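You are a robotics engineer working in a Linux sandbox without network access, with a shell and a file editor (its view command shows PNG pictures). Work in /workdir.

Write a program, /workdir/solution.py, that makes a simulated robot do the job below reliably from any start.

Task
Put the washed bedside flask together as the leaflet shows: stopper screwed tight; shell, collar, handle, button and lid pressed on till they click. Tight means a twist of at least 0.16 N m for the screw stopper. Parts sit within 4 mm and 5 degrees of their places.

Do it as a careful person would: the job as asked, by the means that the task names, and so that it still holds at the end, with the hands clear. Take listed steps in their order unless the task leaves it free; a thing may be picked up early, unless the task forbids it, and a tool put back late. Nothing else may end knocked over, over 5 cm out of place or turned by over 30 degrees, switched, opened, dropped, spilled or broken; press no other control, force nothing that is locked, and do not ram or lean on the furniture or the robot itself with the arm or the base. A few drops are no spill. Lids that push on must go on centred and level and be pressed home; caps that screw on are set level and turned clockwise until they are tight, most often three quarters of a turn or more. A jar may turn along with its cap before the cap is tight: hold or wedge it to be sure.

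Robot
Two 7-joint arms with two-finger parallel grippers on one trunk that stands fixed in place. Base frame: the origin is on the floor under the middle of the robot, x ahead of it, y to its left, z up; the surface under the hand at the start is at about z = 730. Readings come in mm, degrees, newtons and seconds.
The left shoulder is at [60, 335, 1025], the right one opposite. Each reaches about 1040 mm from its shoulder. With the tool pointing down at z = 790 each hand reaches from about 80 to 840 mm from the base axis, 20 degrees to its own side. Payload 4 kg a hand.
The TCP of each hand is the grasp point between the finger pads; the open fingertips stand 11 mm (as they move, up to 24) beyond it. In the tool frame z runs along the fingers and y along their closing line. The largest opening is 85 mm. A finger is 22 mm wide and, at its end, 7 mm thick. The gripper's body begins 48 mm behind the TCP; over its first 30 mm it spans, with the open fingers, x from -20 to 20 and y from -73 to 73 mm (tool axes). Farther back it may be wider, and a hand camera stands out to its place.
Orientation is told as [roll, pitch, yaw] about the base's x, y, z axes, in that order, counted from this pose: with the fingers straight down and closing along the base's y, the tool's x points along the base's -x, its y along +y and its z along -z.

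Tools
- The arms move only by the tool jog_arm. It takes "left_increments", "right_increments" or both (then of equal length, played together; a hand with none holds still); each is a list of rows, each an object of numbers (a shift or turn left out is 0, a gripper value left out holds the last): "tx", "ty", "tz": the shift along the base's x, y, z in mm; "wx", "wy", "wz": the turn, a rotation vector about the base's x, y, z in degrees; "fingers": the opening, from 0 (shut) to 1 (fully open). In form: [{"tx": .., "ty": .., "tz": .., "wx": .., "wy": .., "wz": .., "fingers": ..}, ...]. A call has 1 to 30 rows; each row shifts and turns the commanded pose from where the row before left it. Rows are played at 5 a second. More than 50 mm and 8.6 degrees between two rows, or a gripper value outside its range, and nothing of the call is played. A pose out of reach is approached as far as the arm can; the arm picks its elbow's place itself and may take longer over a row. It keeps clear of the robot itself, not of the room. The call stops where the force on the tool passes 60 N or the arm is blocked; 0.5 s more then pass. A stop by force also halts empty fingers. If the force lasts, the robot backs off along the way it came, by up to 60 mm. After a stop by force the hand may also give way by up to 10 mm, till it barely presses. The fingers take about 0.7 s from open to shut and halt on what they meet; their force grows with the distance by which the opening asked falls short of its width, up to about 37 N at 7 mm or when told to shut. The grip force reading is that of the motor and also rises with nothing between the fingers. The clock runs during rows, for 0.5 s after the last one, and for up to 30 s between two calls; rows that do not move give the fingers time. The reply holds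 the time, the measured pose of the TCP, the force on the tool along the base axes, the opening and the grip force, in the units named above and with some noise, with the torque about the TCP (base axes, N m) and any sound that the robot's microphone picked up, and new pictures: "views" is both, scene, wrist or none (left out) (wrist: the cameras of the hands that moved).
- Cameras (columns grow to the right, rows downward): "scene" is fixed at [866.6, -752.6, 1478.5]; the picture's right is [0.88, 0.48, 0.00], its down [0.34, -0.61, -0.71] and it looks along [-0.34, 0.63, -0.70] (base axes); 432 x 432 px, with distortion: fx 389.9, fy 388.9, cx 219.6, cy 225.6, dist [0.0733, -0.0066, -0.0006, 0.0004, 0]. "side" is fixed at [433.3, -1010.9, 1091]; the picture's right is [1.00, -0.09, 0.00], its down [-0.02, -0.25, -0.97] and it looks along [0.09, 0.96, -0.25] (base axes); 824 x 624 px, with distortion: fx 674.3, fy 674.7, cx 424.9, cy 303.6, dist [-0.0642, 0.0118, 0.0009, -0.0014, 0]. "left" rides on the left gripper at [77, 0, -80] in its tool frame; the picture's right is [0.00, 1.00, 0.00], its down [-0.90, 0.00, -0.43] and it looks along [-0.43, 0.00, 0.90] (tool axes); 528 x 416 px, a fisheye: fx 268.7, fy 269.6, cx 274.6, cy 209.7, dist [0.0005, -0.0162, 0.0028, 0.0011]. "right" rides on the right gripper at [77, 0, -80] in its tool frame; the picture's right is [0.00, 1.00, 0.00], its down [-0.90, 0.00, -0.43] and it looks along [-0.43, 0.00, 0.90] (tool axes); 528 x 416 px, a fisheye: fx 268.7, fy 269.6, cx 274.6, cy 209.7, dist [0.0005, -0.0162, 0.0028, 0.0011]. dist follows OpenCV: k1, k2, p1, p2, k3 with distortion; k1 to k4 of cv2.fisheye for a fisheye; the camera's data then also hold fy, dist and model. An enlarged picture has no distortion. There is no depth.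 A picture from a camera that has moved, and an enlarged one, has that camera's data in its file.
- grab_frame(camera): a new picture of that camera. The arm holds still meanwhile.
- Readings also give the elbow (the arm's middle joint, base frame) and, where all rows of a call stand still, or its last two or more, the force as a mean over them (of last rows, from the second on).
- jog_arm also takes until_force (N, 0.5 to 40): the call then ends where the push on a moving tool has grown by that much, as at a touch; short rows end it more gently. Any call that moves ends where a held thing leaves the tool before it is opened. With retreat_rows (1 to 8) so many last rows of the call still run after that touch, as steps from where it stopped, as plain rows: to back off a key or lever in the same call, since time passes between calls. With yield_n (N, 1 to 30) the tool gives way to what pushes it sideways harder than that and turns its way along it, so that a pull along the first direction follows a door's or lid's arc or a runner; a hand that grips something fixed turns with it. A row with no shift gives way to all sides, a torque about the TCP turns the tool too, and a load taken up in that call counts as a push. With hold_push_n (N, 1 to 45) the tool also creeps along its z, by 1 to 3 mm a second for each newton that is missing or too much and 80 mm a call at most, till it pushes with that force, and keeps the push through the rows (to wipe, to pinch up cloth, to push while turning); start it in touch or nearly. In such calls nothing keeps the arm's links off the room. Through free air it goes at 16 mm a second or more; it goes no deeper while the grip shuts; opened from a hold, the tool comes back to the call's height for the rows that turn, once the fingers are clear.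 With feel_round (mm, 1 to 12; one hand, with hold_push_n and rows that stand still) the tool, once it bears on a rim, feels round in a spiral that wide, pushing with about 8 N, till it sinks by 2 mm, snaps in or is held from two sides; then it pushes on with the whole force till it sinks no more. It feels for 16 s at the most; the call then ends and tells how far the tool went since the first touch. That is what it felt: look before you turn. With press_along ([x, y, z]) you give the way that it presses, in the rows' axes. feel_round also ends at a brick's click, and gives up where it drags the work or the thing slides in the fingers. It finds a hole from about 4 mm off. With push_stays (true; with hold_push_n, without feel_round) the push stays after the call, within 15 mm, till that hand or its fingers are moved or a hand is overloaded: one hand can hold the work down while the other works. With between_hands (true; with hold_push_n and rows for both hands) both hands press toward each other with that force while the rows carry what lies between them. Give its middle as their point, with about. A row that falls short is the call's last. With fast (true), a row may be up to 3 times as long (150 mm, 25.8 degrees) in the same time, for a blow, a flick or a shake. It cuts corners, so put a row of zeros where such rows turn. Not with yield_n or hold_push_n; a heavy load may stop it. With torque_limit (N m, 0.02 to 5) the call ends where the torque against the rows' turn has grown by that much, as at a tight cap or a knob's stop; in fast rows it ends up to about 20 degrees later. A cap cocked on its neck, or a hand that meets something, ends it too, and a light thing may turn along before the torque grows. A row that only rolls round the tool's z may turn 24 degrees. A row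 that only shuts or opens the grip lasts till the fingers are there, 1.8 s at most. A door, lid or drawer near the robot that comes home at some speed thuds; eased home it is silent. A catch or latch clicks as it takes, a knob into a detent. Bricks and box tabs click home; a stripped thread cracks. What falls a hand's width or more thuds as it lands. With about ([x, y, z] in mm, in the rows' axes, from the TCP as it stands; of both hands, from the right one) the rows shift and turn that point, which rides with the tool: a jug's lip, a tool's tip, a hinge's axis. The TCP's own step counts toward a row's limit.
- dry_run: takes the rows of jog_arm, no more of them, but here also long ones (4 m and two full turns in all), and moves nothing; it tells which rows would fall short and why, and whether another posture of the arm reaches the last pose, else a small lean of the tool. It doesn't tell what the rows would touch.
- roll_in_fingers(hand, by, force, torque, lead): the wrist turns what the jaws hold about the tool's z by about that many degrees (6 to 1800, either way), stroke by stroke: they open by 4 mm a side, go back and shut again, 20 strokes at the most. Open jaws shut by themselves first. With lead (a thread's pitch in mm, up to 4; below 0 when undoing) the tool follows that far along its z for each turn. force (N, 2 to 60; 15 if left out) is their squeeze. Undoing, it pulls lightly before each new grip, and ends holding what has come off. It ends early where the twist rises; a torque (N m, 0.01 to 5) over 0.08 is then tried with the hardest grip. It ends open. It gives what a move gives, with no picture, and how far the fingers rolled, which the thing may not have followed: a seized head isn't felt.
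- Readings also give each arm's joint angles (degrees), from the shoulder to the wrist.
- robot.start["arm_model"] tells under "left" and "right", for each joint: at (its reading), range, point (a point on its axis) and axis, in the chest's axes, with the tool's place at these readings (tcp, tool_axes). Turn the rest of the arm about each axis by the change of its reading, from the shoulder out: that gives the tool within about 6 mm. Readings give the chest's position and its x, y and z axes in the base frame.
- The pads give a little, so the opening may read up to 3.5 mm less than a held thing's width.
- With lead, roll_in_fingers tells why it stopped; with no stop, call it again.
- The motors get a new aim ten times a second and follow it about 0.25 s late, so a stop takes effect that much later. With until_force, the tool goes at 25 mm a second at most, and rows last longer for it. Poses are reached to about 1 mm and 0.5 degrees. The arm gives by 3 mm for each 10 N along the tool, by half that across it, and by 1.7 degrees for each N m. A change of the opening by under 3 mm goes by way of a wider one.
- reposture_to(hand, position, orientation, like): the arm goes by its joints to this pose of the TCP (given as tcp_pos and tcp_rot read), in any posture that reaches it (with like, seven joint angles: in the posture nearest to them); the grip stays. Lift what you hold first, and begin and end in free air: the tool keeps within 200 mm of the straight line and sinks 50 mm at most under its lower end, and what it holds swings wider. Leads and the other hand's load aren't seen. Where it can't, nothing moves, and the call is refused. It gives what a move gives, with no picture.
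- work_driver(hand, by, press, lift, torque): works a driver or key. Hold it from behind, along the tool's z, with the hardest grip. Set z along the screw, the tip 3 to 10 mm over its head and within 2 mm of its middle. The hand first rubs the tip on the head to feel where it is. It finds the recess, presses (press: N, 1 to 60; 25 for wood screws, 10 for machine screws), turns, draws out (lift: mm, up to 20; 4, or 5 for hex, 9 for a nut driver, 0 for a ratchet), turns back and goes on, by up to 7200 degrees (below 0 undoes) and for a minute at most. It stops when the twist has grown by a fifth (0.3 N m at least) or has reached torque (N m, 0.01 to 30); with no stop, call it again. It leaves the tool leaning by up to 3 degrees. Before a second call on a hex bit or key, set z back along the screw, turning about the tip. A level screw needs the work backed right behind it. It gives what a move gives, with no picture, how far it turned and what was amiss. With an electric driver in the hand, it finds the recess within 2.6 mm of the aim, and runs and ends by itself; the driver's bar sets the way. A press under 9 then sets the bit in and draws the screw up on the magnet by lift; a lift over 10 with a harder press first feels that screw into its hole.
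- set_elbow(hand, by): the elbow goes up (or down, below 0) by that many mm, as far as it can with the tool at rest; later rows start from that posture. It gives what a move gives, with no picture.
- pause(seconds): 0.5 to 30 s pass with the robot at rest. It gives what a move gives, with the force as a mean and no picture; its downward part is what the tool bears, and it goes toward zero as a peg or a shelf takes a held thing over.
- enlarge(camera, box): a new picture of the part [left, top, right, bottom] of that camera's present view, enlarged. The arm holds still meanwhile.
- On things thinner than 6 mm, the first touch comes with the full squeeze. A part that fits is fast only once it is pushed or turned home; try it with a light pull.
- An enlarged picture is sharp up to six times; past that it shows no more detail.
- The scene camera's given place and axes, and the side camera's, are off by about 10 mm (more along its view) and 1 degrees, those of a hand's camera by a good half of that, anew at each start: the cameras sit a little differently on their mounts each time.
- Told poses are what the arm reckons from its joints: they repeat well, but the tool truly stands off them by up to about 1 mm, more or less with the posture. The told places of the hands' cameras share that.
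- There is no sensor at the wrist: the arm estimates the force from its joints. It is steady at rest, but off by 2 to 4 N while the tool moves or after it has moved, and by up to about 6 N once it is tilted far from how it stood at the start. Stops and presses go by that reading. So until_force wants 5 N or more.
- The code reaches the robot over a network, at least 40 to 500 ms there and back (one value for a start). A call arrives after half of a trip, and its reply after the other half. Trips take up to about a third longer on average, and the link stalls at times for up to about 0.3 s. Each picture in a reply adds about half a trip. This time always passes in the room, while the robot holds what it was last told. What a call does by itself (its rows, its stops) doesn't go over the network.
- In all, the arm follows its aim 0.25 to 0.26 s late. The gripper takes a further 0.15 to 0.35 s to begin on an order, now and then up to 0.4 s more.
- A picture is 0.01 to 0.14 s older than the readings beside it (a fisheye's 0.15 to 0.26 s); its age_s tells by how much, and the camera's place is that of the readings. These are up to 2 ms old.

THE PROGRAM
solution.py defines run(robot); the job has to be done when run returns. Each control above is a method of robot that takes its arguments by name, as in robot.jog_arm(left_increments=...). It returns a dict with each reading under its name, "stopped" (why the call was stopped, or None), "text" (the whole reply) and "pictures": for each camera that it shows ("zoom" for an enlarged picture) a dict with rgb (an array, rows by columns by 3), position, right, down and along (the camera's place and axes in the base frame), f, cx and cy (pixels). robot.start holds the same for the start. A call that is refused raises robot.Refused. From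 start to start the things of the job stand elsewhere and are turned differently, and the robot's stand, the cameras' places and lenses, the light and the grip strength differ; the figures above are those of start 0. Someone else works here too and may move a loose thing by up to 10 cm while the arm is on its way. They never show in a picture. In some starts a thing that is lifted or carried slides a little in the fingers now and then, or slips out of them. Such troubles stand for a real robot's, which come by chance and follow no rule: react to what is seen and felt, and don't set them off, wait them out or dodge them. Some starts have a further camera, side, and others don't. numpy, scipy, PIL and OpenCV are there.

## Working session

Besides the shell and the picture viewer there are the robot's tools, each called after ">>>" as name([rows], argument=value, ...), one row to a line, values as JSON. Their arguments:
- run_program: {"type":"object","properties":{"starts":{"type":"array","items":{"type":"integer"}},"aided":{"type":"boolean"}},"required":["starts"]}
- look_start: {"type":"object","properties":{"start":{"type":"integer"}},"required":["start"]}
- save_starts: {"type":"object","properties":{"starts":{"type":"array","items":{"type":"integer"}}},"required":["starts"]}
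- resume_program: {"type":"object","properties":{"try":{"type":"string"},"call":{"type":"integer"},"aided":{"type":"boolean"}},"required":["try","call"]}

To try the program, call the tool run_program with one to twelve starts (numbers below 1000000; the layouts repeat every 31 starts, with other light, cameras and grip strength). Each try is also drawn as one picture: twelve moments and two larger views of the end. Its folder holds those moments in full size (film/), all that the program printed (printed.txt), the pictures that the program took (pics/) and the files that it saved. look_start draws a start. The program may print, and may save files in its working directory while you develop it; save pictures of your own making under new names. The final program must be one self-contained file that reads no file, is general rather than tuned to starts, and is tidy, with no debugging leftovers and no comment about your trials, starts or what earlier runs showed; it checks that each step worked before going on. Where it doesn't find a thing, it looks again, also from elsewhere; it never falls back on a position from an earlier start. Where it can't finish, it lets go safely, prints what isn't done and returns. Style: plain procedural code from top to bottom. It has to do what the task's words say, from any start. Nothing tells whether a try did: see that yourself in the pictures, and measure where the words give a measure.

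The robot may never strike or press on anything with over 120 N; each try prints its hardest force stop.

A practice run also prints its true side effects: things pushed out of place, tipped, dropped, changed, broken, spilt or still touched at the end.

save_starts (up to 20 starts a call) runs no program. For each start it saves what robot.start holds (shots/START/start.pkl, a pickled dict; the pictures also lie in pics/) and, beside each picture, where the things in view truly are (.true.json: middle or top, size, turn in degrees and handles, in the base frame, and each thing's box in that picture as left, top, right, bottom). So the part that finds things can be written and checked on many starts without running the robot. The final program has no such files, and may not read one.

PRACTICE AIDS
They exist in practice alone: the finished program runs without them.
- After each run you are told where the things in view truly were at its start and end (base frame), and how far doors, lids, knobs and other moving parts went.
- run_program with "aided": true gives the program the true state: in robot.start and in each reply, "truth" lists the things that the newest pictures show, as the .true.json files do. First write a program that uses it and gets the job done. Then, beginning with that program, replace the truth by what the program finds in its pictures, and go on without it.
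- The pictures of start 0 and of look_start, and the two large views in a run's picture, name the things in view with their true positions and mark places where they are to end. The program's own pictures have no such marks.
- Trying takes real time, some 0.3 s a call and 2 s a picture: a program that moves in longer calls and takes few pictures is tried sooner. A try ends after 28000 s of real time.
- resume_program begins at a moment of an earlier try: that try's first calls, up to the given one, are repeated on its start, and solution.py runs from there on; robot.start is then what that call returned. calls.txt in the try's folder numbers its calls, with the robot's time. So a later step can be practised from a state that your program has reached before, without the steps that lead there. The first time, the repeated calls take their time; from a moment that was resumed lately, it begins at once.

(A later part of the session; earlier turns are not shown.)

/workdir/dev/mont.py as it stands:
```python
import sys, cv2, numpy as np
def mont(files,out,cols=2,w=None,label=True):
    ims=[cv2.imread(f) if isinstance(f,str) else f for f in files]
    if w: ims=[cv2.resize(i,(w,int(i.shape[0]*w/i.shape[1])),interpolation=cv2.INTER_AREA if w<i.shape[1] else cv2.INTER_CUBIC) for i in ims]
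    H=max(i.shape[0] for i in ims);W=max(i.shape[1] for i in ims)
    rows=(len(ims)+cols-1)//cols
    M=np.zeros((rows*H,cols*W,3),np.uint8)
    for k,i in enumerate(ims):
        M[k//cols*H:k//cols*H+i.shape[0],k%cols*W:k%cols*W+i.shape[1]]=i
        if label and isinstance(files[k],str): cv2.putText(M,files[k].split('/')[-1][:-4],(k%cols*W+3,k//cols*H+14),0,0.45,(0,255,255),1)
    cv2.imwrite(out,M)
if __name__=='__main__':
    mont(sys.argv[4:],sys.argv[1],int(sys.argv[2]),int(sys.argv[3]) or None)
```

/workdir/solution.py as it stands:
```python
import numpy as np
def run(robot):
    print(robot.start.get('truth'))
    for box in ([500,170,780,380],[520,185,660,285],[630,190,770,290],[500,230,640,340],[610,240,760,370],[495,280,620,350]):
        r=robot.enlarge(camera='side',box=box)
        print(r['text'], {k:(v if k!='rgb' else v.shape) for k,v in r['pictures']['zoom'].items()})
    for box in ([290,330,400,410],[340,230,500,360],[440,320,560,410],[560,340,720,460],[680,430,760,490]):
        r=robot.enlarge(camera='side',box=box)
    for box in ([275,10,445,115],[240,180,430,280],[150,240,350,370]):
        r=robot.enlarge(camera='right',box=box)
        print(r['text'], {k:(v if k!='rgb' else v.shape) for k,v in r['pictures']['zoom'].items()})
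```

View /workdir/v/a.png

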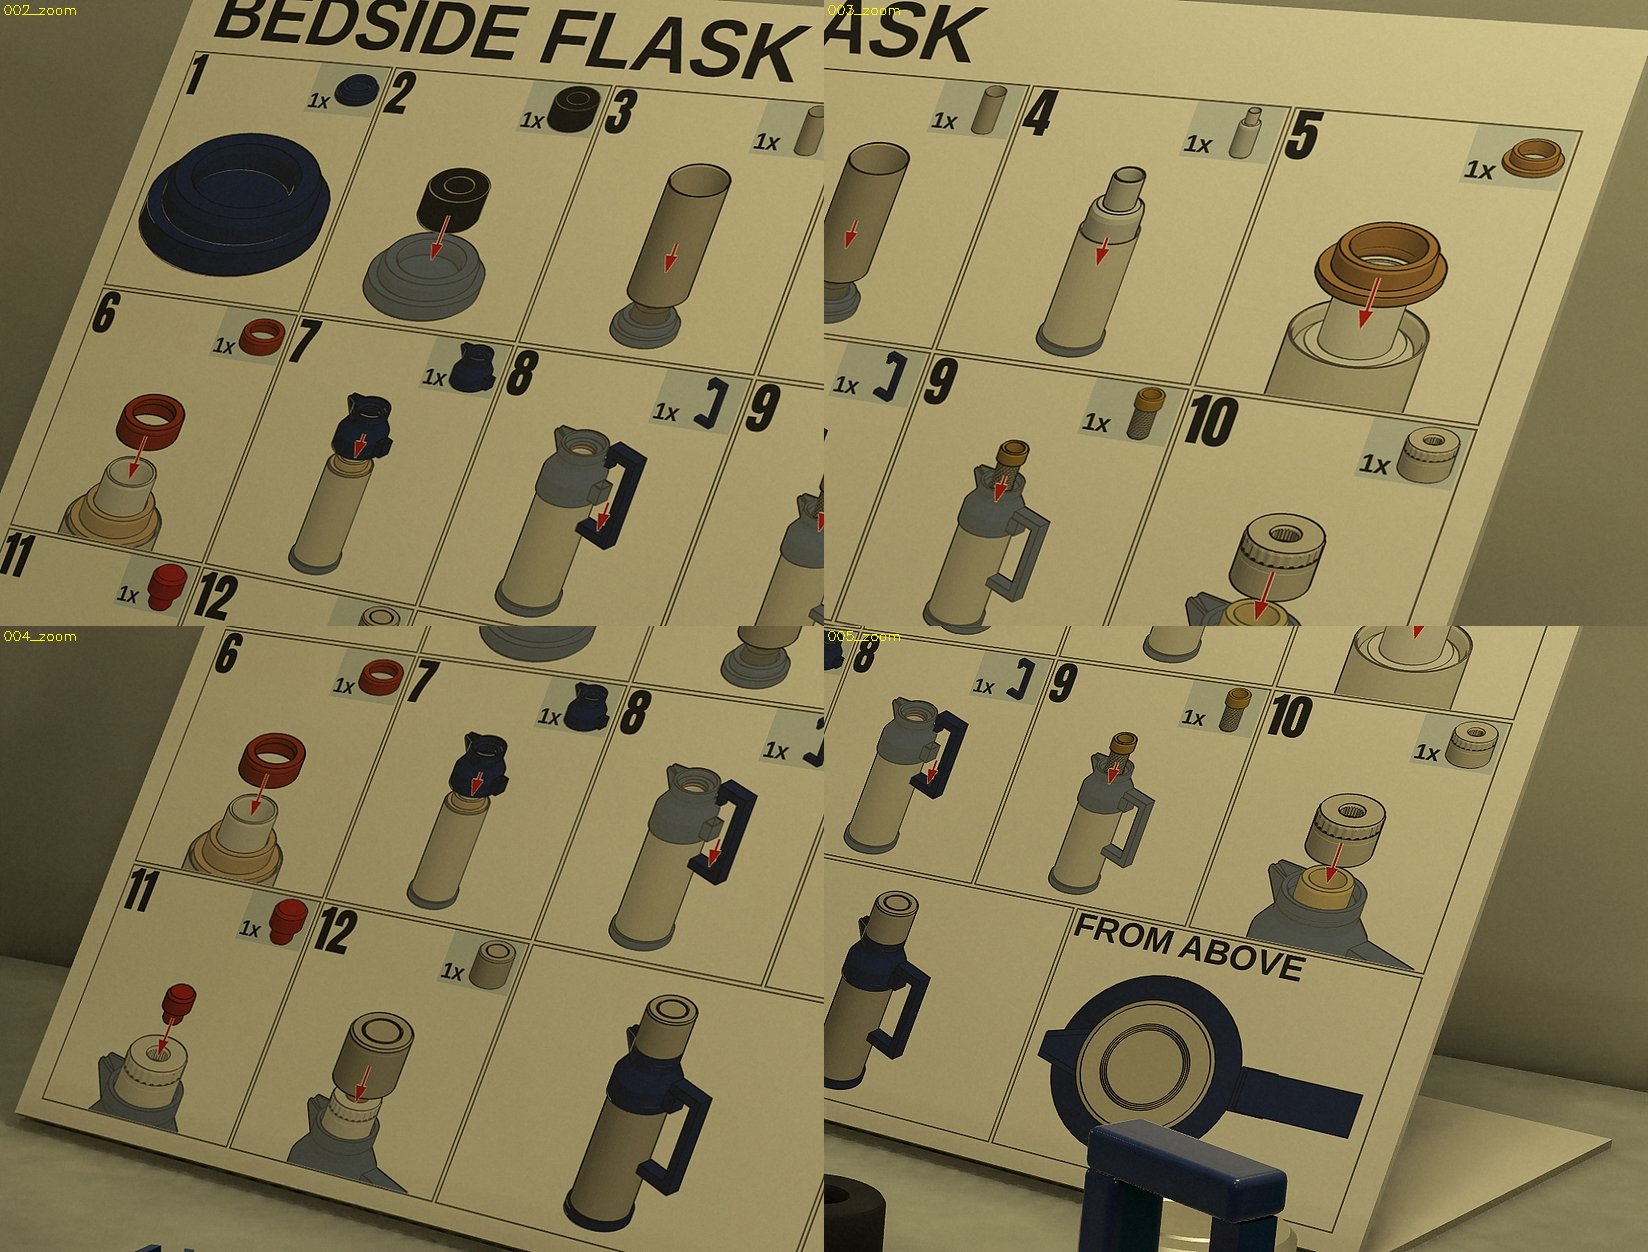

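View /workdir/v/b.png

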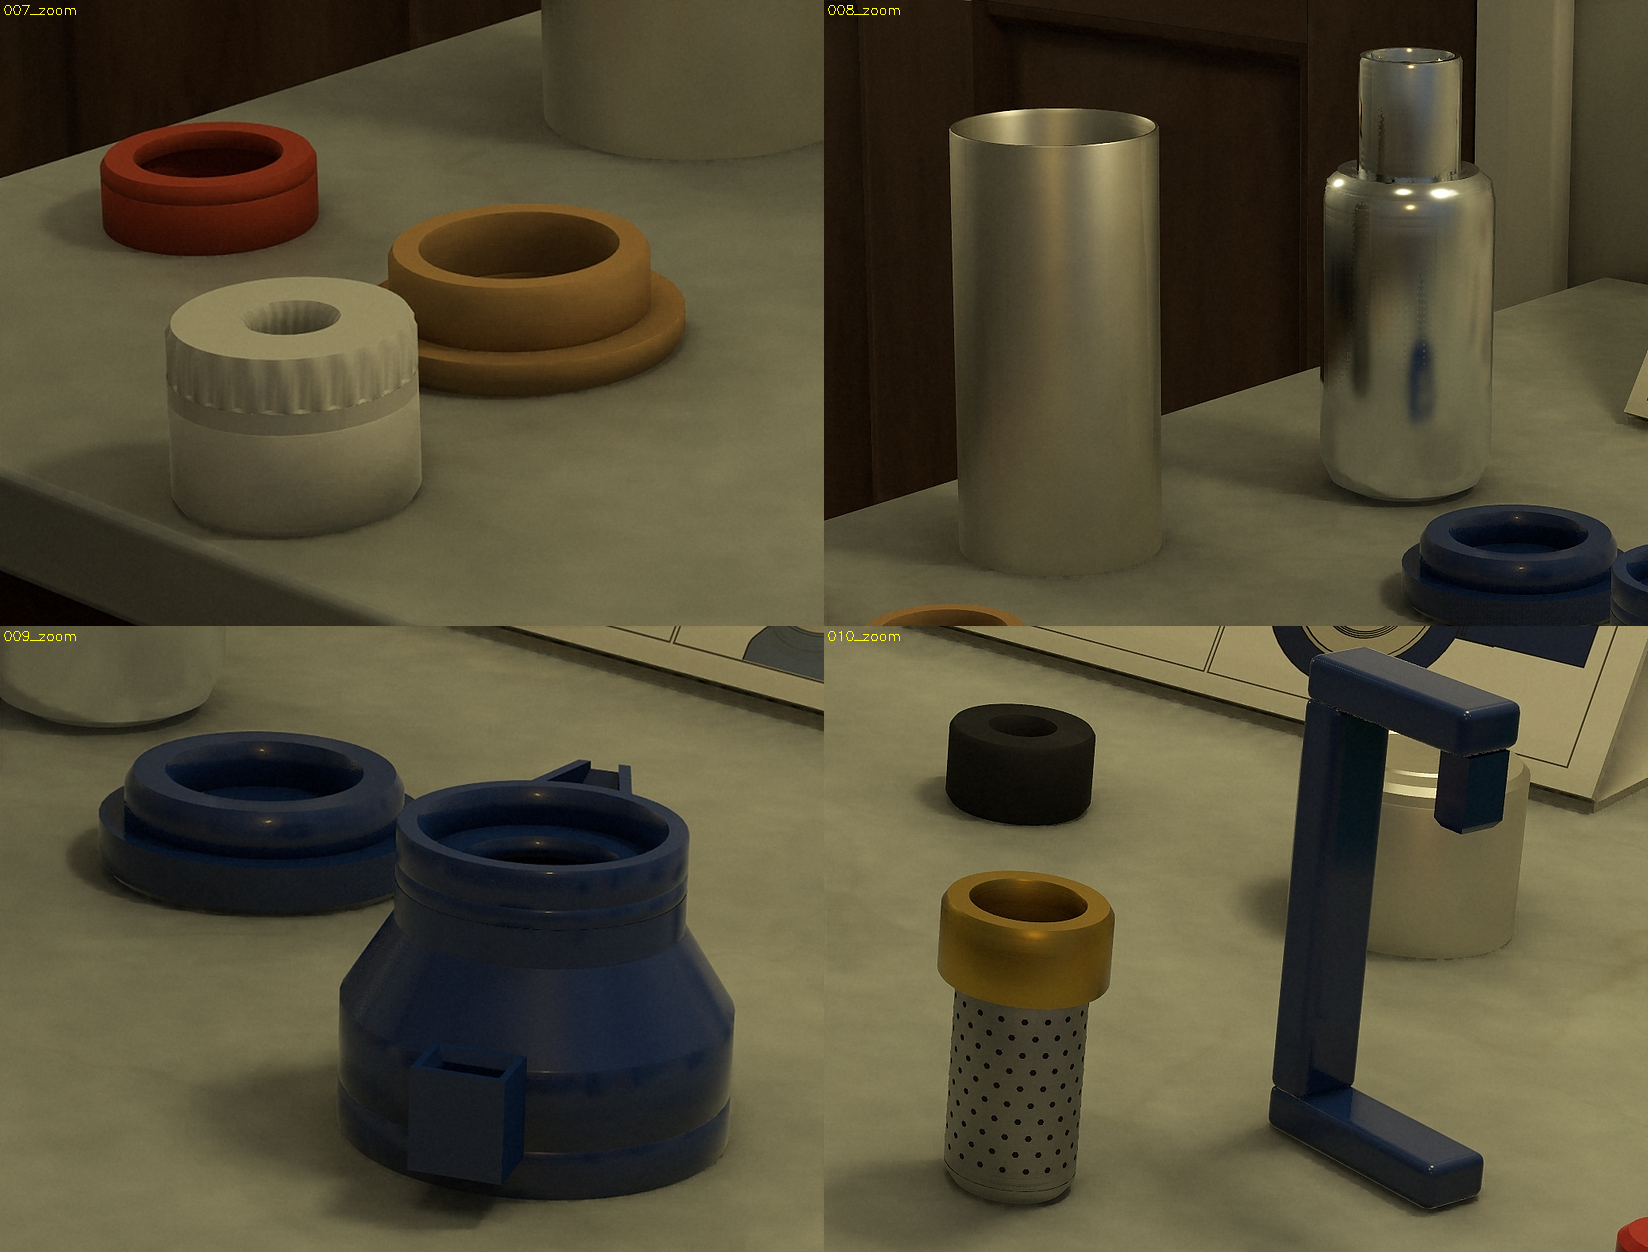

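```bash
cd /workdir; python3 dev/mont.py v/a.png 4 420 $(for i in 1 2 3 4 5 6 7 8 9 10 11 12 13 14 15 16; do echo shots/$i/pics/000_side.png; done);  python3 dev/mont.py v/b.png 4 420 $(for i in 1 2 3 4 5 6 7 8 9 10 11 12 13 14 15 16; do echo shots/$i/pics/000_right.png; done)
```

```text
(no output)
```

View /workdir/v/a.png

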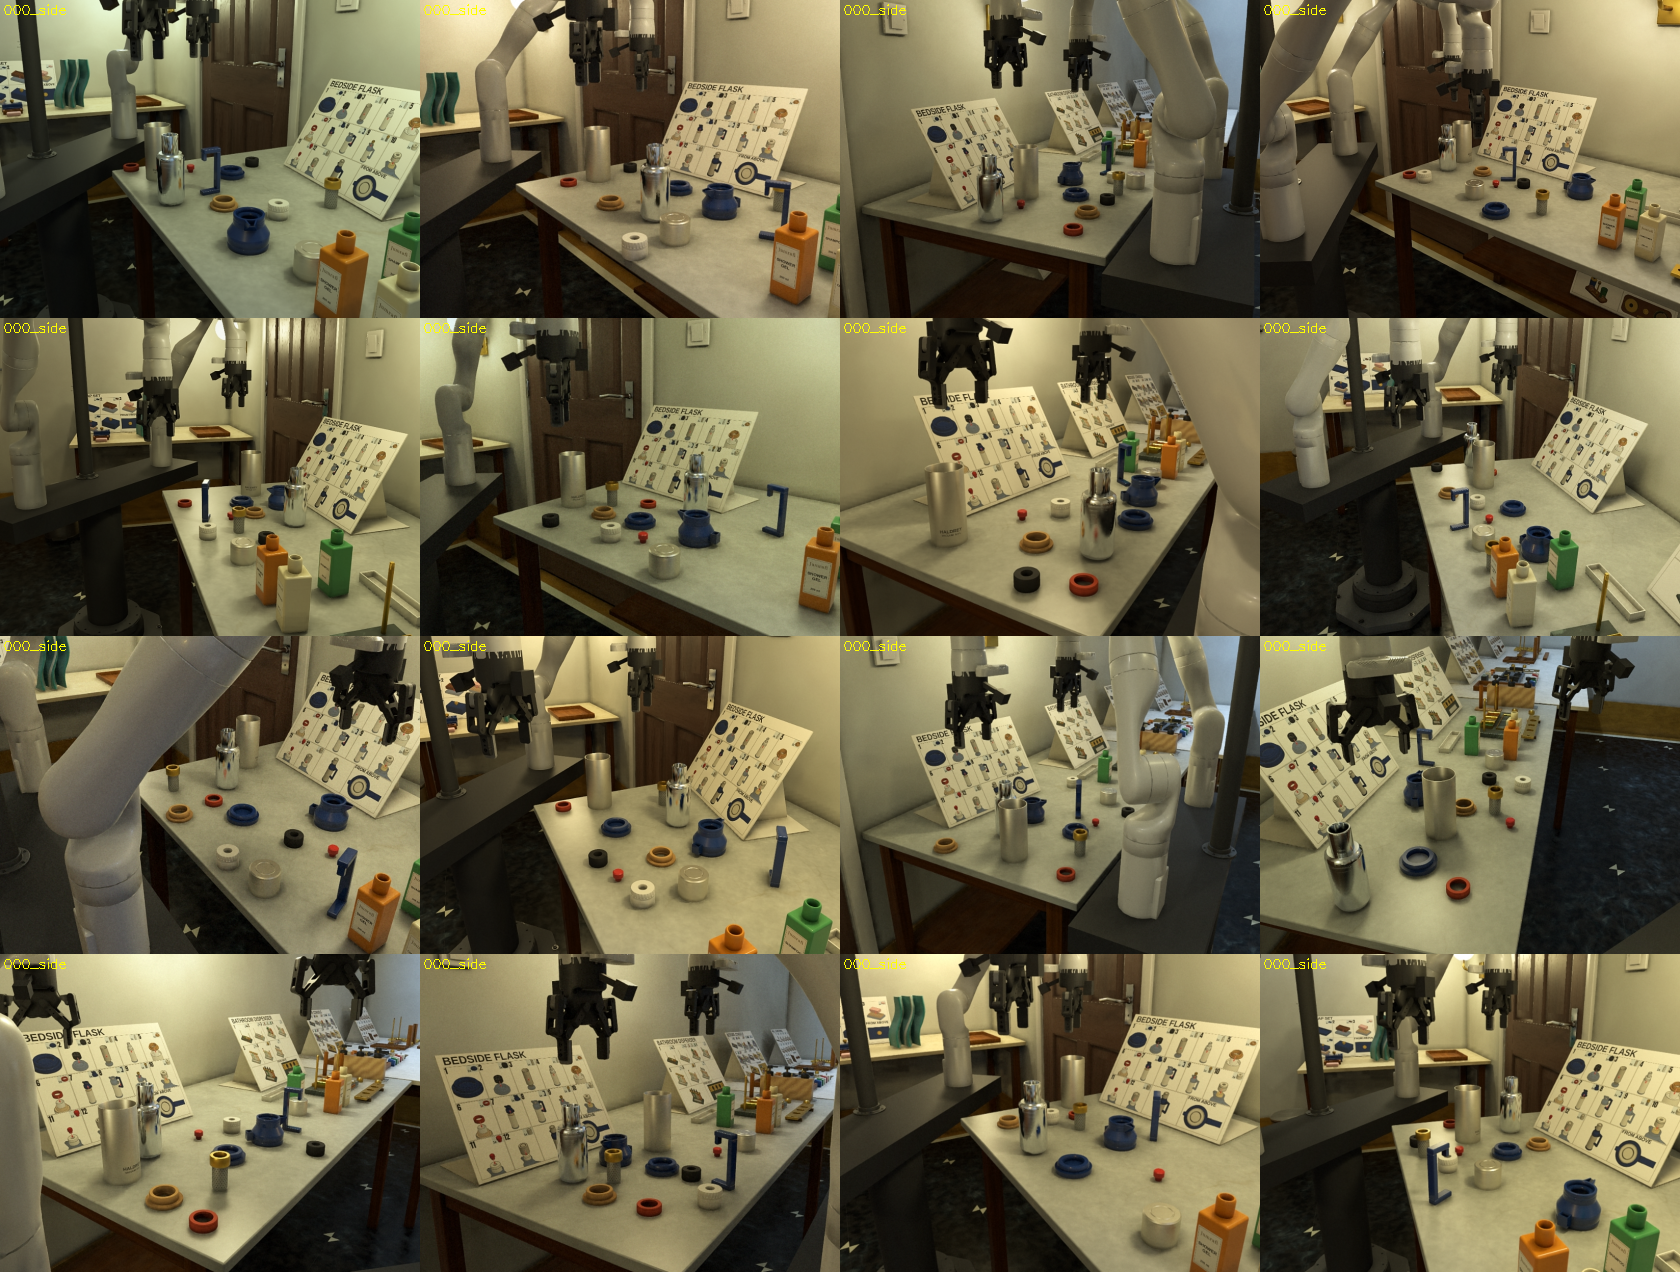

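View /workdir/v/b.png

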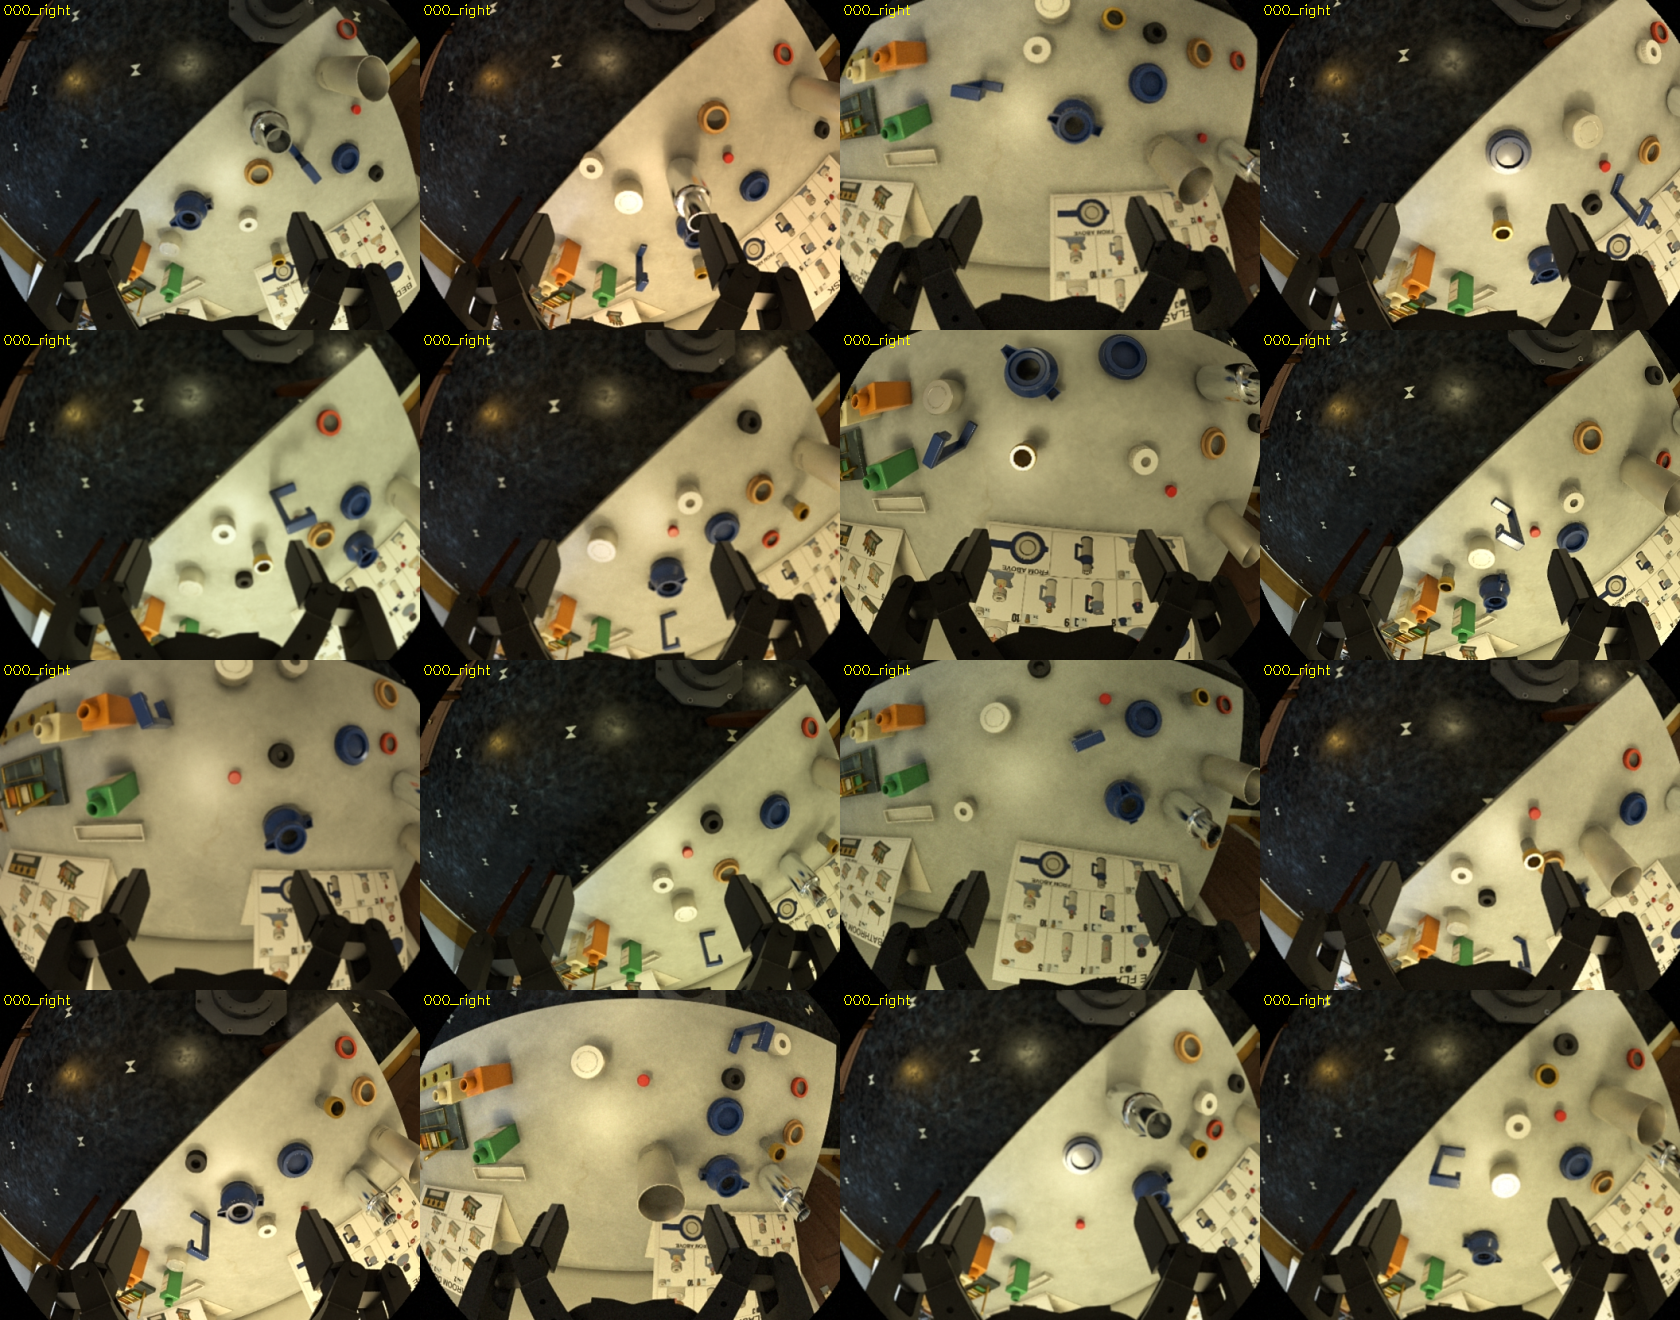

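```bash
cd /workdir
cat > dev/base.py <<'EOF'
import numpy as np, pickle, cv2
from scipy.spatial.transform import Rotation as Rot
DOWN=np.diag([-1.,1.,-1.])
S={}
LOG=[]
def take(r):
    if 'left_tcp_pos' in r: S['r']=r
    return r
def pose(h):
    r=S['r']
    return np.array(r[h+'_tcp_pos'],float), Rot.from_euler('xyz',r[h+'_tcp_rot'],degrees=True).as_matrix()@DOWN
def ori(yaw,tilt=0):
    return Rot.from_euler('yz',[-tilt,yaw],degrees=True).as_matrix()@DOWN
def row(t=(0,0,0),w=(0,0,0),f=None):
    d=dict(zip(('tx','ty','tz','wx','wy','wz'),map(float,[*t,*w])))
    if f is not None: d['fingers']=float(np.clip(f/85,0,1))
    return d
def jog(h,rows,**k):
    for i in range(0,len(rows),30):
        r=take(S['robot'].jog_arm(**{h+'_increments':rows[i:i+30]},**k))
        if r['stopped']: print('STOP',r['stopped']); break
    return r
def rows_to(h,p,R=None,step=45,f=None):
    p0,R0=pose(h)
    d=np.array(p,float)-p0
    w=Rot.from_matrix(R@R0.T).as_rotvec(degrees=True) if R is not None else np.zeros(3)
    n=int(max(1,np.ceil(np.linalg.norm(d)/step),np.ceil(np.linalg.norm(w)/8)))
    return [row(d/n,w/n,f) for _ in range(n)]
def go(h,p,R=None,step=45,f=None,**k):
    return jog(h,rows_to(h,p,R,step,f),**k)
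def grip(h,f): return jog(h,[row(f=f)])
def snap(cam,box=None,tag=''):
    r=S['robot'].enlarge(camera=cam,box=box) if box else S['robot'].grab_frame(camera=cam)
    pic=r['pictures']['zoom' if box else cam]
    LOG.append(dict(tag=tag,cam=cam,pic=pic,truth=r.get('truth'),r={k:v for k,v in S['r'].items() if k not in('pictures',)}))
    return r
def save():
    pickle.dump(LOG,open('log.pkl','wb'))
def truth(r=None):
    return {t['name'].split()[-1]:t for t in (r or S['r']).get('truth',[])}
def brief(h,tag=''):
    r=S['r']; print(tag,'t',r['t'],r[h+'_tcp_pos'],r[h+'_tcp_rot'],'F',r[h+'_contact_force'],'T',r[h+'_ft_torque'],'op',r[h+'_opening'],r[h+'_grip_force'],'|',r['stopped'],'|',[l for l in r['text'].split('\n') if not l.startswith(('left_','right_','chest','t:'))])
def side_box(P,half,cam='side'):
    c=S['robot'].start['pictures'][cam]
    d=np.array(P)-c['position']; z=d@c['along']
    u=c['cx']+c['f']*(d@c['right'])/z; v=c['cy']+c['f']*(d@c['down'])/z; s=c['f']*half/z
    H,W=c['rgb'].shape[:2]
    return [int(max(0,u-s)),int(max(0,v-s)),int(min(W,u+s)),int(min(H,v+s))]
def init(robot):
    S['robot']=robot; take(robot.start)
EOF
cat > dev/e1.py <<'EOF'
def run(robot):
    init(robot)
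    T=truth()
    r=go('left',[350,420,1100],ori(0)); print(r['text'], r.keys())
    r=robot.dry_run(right_increments=[row((400,0,-100)),row((-300,0,0)),row(w=(0,0,90))]); print(r)
    r=robot.dry_run(right_increments=[row((100,0,-100)),row(w=(0,0,-270))]); print(r['text'])
    go('right',[480,-480,980],ori(0)); brief('right')
    for yaw in (0,-90,-180):
        go('right',[480,-480,980],ori(yaw)); brief('right'); print(S['r']['right_joint angles'])
        r=snap('side',side_box([480,-480,1090],140),'hand')
        if yaw==-90:
            for f in (45,0,85):
                grip('right',f); brief('right'); 
                if f<85: snap('side',side_box([480,-480,1090],140),'hand')
                r=snap('right',None,'fingers')
    print({k:v for k,v in r.items() if k!='pictures'})
    go('right',[480,-400,1000],ori(-90))
    # views of parts
    for yaw,p in ((0,[420,-100,960]),(0,[560,-100,960]),(0,[700,-120,960]),(0,[740,-330,960]),(-90,[700,-330,960]),(-90,[600,-150,960]),(-180,[560,-150,960]),(-180,[700,-300,960]),(-180,[520,50,960]),(-180,[330,-30,960])):
        go('right',p,ori(yaw)); brief('right'); print(S['r']['right_joint angles'])
        snap('right',None,'survey')
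        snap('right',[124,20,424,320],'surveyz')
    save()
EOF
cat dev/base.py dev/e1.py > solution.py
```

```text
(no output)
```

>>> run_program(starts=[0], aided=true)

```text
start 0: the program ran to its end; ended at 51 s after 49 calls; force stops 0; side effects: none; picture: runs/004_start0/film.png
truly, at the start (base frame, mm): flask foot middle [603.0, 11.0, 741.0], turned -55.0 degrees; rubber cushion middle [767.0, -94.0, 742.0], turned -24.0 degrees; glass liner middle [582.0, 141.0, 811.0], turned -177.0 degrees; cork spacer middle [412.0, -63.0, 740.0], turned 27.0 degrees; neck seal middle [345.0, 14.0, 737.0], turned -108.0 degrees; tea strainer middle [684.0, -331.0, 764.0], turned 74.0 degrees; steel shell middle [451.0, 81.0, 805.0], turned -143.0 degrees; spout collar middle [629.0, -159.0, 762.0], turned -119.0 degrees; flask handle middle [771.0, -329.0, 788.0], turned 112.0 degrees; screw stopper middle [371.0, -139.0, 747.0], turned 52.0 degrees; pour button middle [797.0, -410.0, 741.0], turned -94.0 degrees; steel lid middle [842.0, -189.0, 753.0], turned -145.0 degrees; leaflet middle [883.0, 106.0, 863.0], turned -53.0 degrees
truly, at the end (base frame, mm): flask foot middle [603.0, 11.0, 741.0], turned -55.0 degrees; rubber cushion middle [767.0, -94.0, 742.0], turned -24.0 degrees; glass liner middle [582.0, 141.0, 811.0], turned -177.0 degrees; cork spacer middle [412.0, -63.0, 740.0], turned 27.0 degrees; neck seal middle [345.0, 14.0, 737.0], turned -108.0 degrees; tea strainer middle [684.0, -331.0, 764.0], turned 74.0 degrees; steel shell middle [451.0, 81.0, 805.0], turned -143.0 degrees; spout collar middle [629.0, -159.0, 762.0], turned -119.0 degrees; flask handle middle [771.0, -329.0, 788.0], turned 112.0 degrees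; screw stopper middle [371.0, -139.0, 747.0], turned 52.0 degrees; pour button middle [797.0, -410.0, 741.0], turned -94.0 degrees; steel lid middle [842.0, -189.0, 753.0], turned -145.0 degrees; door lever middle [609.0, 625.0, 1021.0], turned to -0.0 degrees (shut 0.0, open 40.0); door middle [404.0, 829.0, 999.0], turned to 0.0 degrees (shut 0.0, open 100.0)
truly, parts that move: door lever turns from 0 (shut) to 40 (open) degrees: -0 at the start, -0 to -0 on the way, -0 at the end; door turns from 0 (shut) to 100 (open) degrees: 0 at the start, 0 to 0 on the way, 0 at the end
w': -42.0, 'tilt': 0, 'foot_top_z': [730.0, 858.0]}, {'name': 'door', 'centre': [404.0, 829.0, 999.0], 'handles': [[540.0, 580.0, 978.0]], 'moves': 'turns', 'axis': [0.0, 0.0, -1.0], 'pivot': [110.0, 1089.0, 1000.0], 'now': 0.0, 'shut_open': [0.0, 100.0]}]}
 t 26.5 [420.3, -100.5, 960.5] [0.2, 0.3, 0.0] F [1.1, -0.6, 0.1] T [0.16, 0.09, -0.03] op 85.3 0.0 | None | ["right joints allow a turn about the tool's z of: [330.0, -90.0]"]
[-7.3, 34.9, -63.0, 95.7, 32.4, 70.1, 117.0]
 t 29.0 [559.5, -99.5, 960.2] [0.0, -0.1, 0.0] F [0.9, -0.7, 1.7] T [0.07, 0.02, 0.08] op 85.3 0.1 | None | ["right joints allow a turn about the tool's z of: [360.0, -60.0]"]
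[-1.2, 47.5, -56.3, 69.7, 38.5, 81.3, 129.1]
 t 30.8 [700.0, -119.7, 960.0] [0.1, 0.1, 0.1] F [-0.8, -0.8, -1.4] T [0.08, -0.28, -0.02] op 85.3 0.1 | None | ["right joints allow a turn about the tool's z of: [330.0, -20.0]"]
[9.9, 63.7, -49.5, 24.7, 43.5, 99.2, 151.4]
 t 32.8 [739.8, -330.2, 959.9] [0.2, -0.1, 0.1] F [1.3, -0.6, -0.3] T [0.09, 0.08, -0.04] op 85.3 0.0 | None | ["right joints allow a turn about the tool's z of: [350.0, 0.0]"]
[-7.1, 65.2, -50.4, 20.6, 45.2, 100.8, 171.1]
 t 36.1 [700.4, -330.8, 960.0] [-0.4, 0.1, -90.4] F [1.8, -0.3, 0.9] T [0.19, 0.06, -0.01] op 85.3 0.1 | None | ["right joints allow a turn about the tool's z of: [270.0, -100.0]"]
[-12.2, 56.3, -41.7, 40.8, 33.4, 91.2, 76.0]
 t 38.8 [600.4, -149.9, 960.0] [-0.1, 0.0, -90.0] F [1.6, -0.4, 1.3] T [-0.04, 0.13, -0.08] op 85.3 0.1 | None | ["right joints allow a turn about the tool's z of: [270.0, -140.0]"]
[-1.9, 46.4, -45.1, 64.5, 31.3, 80.5, 51.6]
 t 42.2 [560.2, -149.9, 960.0] [0.0, 0.0, 179.7] F [1.9, -0.5, 0.8] T [0.04, 0.13, -0.14] op 85.3 0.1 | None | ["right joints allow a turn about the tool's z of: [190.0, -240.0]"]
[5.9, 36.4, -24.8, 74.8, 15.2, 72.0, -31.4]
 t 44.9 [699.9, -298.9, 961.0] [0.2, 0.1, -179.7] F [0.7, 0.0, 0.3] T [0.09, -0.08, 0.03] op 85.3 0.0 | None | ["right joints allow a turn about the tool's z of: [180.0, -200.0]"]
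[-4.0, 52.4, -21.1, 42.2, 16.8, 87.3, -9.8]
 t 48.4 [520.2, 48.8, 959.1] [-0.1, -0.2, 179.8] F [1.2, 0.0, 0.8] T [-0.06, 0.09, 0.07] op 85.3 0.1 | None | ["right joints allow a turn about the tool's z of: [140.0, -240.0]"]
[29.1, 45.5, -23.6, 57.6, 16.6, 79.9, -49.3]
 t 51.0 [329.9, -29.1, 960.0] [0.0, -0.1, -179.7] F [2.2, -0.2, -2.0] T [0.11, 0.15, -0.01] op 85.3 0.1 | None | ["right joints allow a turn about the tool's z of: [130.0, -290.0]"]
[27.7, 20.6, -27.2, 100.6, 10.5, 61.3, -58.2]
```

```bash
cd /workdir; ls runs/*
```

```text
runs/003_start0:
calls.txt
film
film.png
pics
printed.txt
solution.py

runs/004_start0:
calls.txt
film
film.png
log.pkl
pics
printed.txt
solution.py
```

```bash
cd /workdir; head -48 runs/004_start0/printed.txt | cut -c1-700 | tail -32; ls runs/004_start0/pics | grep png | tr '\n' ' '; P=runs/004_start0/pics; python3 dev/mont.py v/a.png 3 560 $P/00[1-8]*.png $P/010*.png
```

```text
right_elbow: [273.0, -377.1, 1384.9]
left joints allow a turn about the tool's z of: [50.0, -360.0]
chest position: [-0.2, -0.0, 1024.9]
chest axes: [[1.0, 0.0, 0.0], [0.0, 1.0, 0.0], [0.0, 0.0, 1.0]] dict_keys(['stopped', 'text', 't', 'left_tcp_pos', 'left_tcp_rot', 'left_contact_force', 'left_ft_torque', 'left_opening', 'left_grip_force', 'left_joint angles', 'left_elbow', 'right_tcp_pos', 'right_tcp_rot', 'right_contact_force', 'right_ft_torque', 'right_opening', 'right_grip_force', 'right_joint angles', 'right_elbow', "left joints allow a turn about the tool's z of", 'chest position', 'chest axes', 'truth', 'pictures'])
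{'stopped': None, 'text': 'right hand would fall short: row 1, 2, 3 (row 1: joint 4 at its end (1 is at the shoulder); short by 170.0 mm and 0.0 degrees; another posture of the arm reaches the last pose)', 'right hand would fall short': 'row 1, 2, 3 (row 1: joint 4 at its end (1 is at the shoulder); short by 170.0 mm and 0.0 degrees; another posture of the arm reaches the last pose)', 'truth': [{'name': 'flask foot', 'centre': [603.0, 11.0, 741.0], 'size': [78.0, 78.0, 23.0], 'yaw': -55.0, 'tilt': 0, 'foot_top_z': [730.0, 753.0]}, {'name': 'rubber cushion', 'centre': [767.0, -94.0, 742.0], 'size': [42.0, 42.0, 24.0], 'yaw': -24.0, 'tilt': 0, 'foot_top_z': [730.0, 754.0]}, {'name': 'glass lin
every row is in reach
 t 6.0 [480.5, -478.8, 980.4] [0.0, -0.1, 0.0] F [1.8, -0.2, 0.7] T [0.01, 0.22, -0.12] op 85.3 0.1 | None | ["right joints allow a turn about the tool's z of: [360.0, -30.0]"]
 t 7.5 [479.1, -481.0, 979.2] [0.0, -0.1, 0.0] F [1.6, -1.6, 0.6] T [0.26, 0.22, -0.11] op 85.3 0.1 | None | ["right joints allow a turn about the tool's z of: [360.0, -30.0]"]
[-58.5, 36.5, -64.7, 90.3, 33.8, 75.0, 169.1]
 t 10.7 [480.1, -479.8, 980.9] [0.1, 0.3, -90.2] F [2.5, -0.9, 0.0] T [0.08, 0.23, -0.03] op 85.3 0.1 | None | ["right joints allow a turn about the tool's z of: [340.0, -120.0]"]
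[-46.7, 27.4, -40.4, 90.3, 18.3, 69.1, 92.7]
 t 12.3 [480.4, -479.8, 981.1] [0.1, 0.3, -90.1] F [1.4, 0.3, -0.1] T [-0.08, 0.07, -0.05] op 45.2 0.1 | None | ["right joints allow a turn about the tool's z of: [340.0, -120.0]"]
 t 14.2 [480.4, -479.8, 981.1] [0.1, 0.3, -90.1] F [1.5, 0.1, 0.0] T [-0.08, 0.07, -0.05] op 0.0 30.0 | None | ["right joints allow a turn about the tool's z of: [340.0, -120.0]"]
 t 16.1 [480.4, -479.9, 981.1] [0.1, 0.3, -90.1] F [1.9, 0.3, 0.4] T [-0.08, 0.13, -0.07] op 85.3 0.1 | None | ["right joints allow a turn about the tool's z of: [340.0, -120.0]"]
 t 19.3 [480.4, -480.3, 979.7] [-0.2, 0.0, -180.0] F [2.9, 1.2, -1.7] T [-0.2, 0.2, -0.14] op 85.3 0.2 | None | ["right joints allow a turn about the tool's z of: [250.0, -210.0]"]
[-33.3, 23.5, -19.2, 90.9, 8.0, 67.0, 12.4]
{'stopped': None, 'text': '1.98 times; it has an f, cx and cy of its own', '1.98 times; it has an f, cx and cy of its own': '', 'truth': [{'name': 'flask foot', 'centre': [603.0, 11.0, 741.0], 'size': [78.0, 78.0, 23.0], 'yaw': -55.0, 'tilt': 0, 'foot_top_z': [730.0, 753.0]}, {'name': 'rubber cushion', 'centre': [767.0, -94.0, 742.0], 'size': [42.0, 42.0, 24.0], 'yaw': -24.0, 'tilt': 0, 'foot_top_z': [730.0, 754.0]}, {'name': 'glass liner', 'centre': [582.0, 141.0, 811.0], 'size': [64.0, 64.0, 163.0], 'yaw': -177.0, 'tilt': 0, 'foot_top_z': [730.0, 893.0]}, {'name': 'cork spacer', 'centre': [412.0, -63.0, 740.0], 'size': [66.0, 66.0, 20.0], 'yaw': 27.0, 'tilt': 0, 'foot_top_z': [730.0, 750.0
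 t 26.5 [420.3, -100.5, 960.5] [0.2, 0.3, 0.0] F [1.1, -0.6, 0.1] T [0.16, 0.09, -0.03] op 85.3 0.0 | None | ["right joints allow a turn about the tool's z of: [330.0, -90.0]"]
[-7.3, 34.9, -63.0, 95.7, 32.4, 70.1, 117.0]
 t 29.0 [559.5, -99.5, 960.2] [0.0, -0.1, 0.0] F [0.9, -0.7, 1.7] T [0.07, 0.02, 0.08] op 85.3 0.1 | None | ["right joints allow a turn about the tool's z of: [360.0, -60.0]"]
[-1.2, 47.5, -56.3, 69.7, 38.5, 81.3, 129.1]
 t 30.8 [700.0, -119.7, 960.0] [0.1, 0.1, 0.1] F [-0.8, -0.8, -1.4] T [0.08, -0.28, -0.02] op 85.3 0.1 | None | ["right joints allow a turn about the tool's z of: [330.0, -20.0]"]
[9.9, 63.7, -49.5, 24.7, 43.5, 99.2, 151.4]
 t 32.8 [739.8, -330.2, 959.9] [0.2, -0.1, 0.1] F [1.3, -0.6, -0.3] T [0.09, 0.08, -0.04] op 85.3 0.0 | None | ["right joints allow a turn about the tool's z of: [350.0, 0.0]"]
[-7.1, 65.2, -50.4, 20.6, 45.2, 100.8, 171.1]
 t 36.1 [700.4, -330.8, 960.0] [-0.4, 0.1, -90.4] F [1.8, -0.3, 0.9] T [0.19, 0.06, -0.01] op 85.3 0.1 | None | ["right joints allow a turn about the tool's z of: [270.0, -100.0]"]
[-12.2, 56.3, -41.7, 40.8, 33.4, 91.2, 76.0]
 t 38.8 [600.4, -149.9, 960.0] [-0.1, 0.0, -90.0] F [1.6, -0.4, 1.3] T [-0.04, 0.13, -0.08] op 85.3 0.1 | None | ["right joints allow a turn about the tool's z of: [270.0, -140.0]"]
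[-1.9, 46.4, -45.1, 64.5, 31.3, 80.5, 51.6]
 t 42.2 [560.2, -149.9, 960.0] [0.0, 0.0, 179.7] F [1.9, -0.5, 0.8] T [0.04, 0.13, -0.14] op 85.3 0.1 | None | ["right joints allow a turn about the tool's z of: [190.0, -240.0]"]
[5.9, 36.4, -24.8, 74.8, 15.2, 72.0, -31.4]
 t 44.9 [699.9, -298.9, 961.0] [0.2, 0.1, -179.7] F [0.7, 0.0, 0.3] T [0.09, -0.08, 0.03] op 85.3 0.0 | None | ["right joints allow a turn about the tool's z of: [180.0, -200.0]"]
000_left.png 000_right.png 000_scene.png 000_side.png 007_zoom.png 009_zoom.png 012_zoom.png 013_right.png 015_zoom.png 016_right.png 018_right.png 021_zoom.png 025_right.png 026_zoom.png 028_right.png 029_zoom.png 031_right.png 032_zoom.png 035_right.png 036_zoom.png 038_right.png 039_zoom.png 042_right.png 043_zoom.png 045_right.png 046_zoom.png 049_right.png 050_zoom.png 052_right.png 053_zoom.png 056_right.png 057_zoom.png [ WARN:0@0.050] global loadsave.cpp:275 findDecoder imread_('runs/004_start0/pics/010*.png'): can't open/read file: check file path/integrity
Traceback (most recent call last):
  File "/workdir/dev/mont.py", line 13, in <module>
    mont(sys.argv[4:],sys.argv[1],int(sys.argv[2]),int(sys.argv[3]) or None)
    ~~~~^^^^^^^^^^^^^^^^^^^^^^^^^^^^^^^^^^^^^^^^^^^^^^^^^^^^^^^^^^^^^^^^^^^^
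  File "/workdir/dev/mont.py", line 4, in mont
    if w: ims=[cv2.resize(i,(w,int(i.shape[0]*w/i.shape[1])),interpolation=cv2.INTER_AREA if w<i.shape[1] else cv2.INTER_CUBIC) for i in ims]
                                   ^^^^^^^
AttributeError: 'NoneType' object has no attribute 'shape'
```

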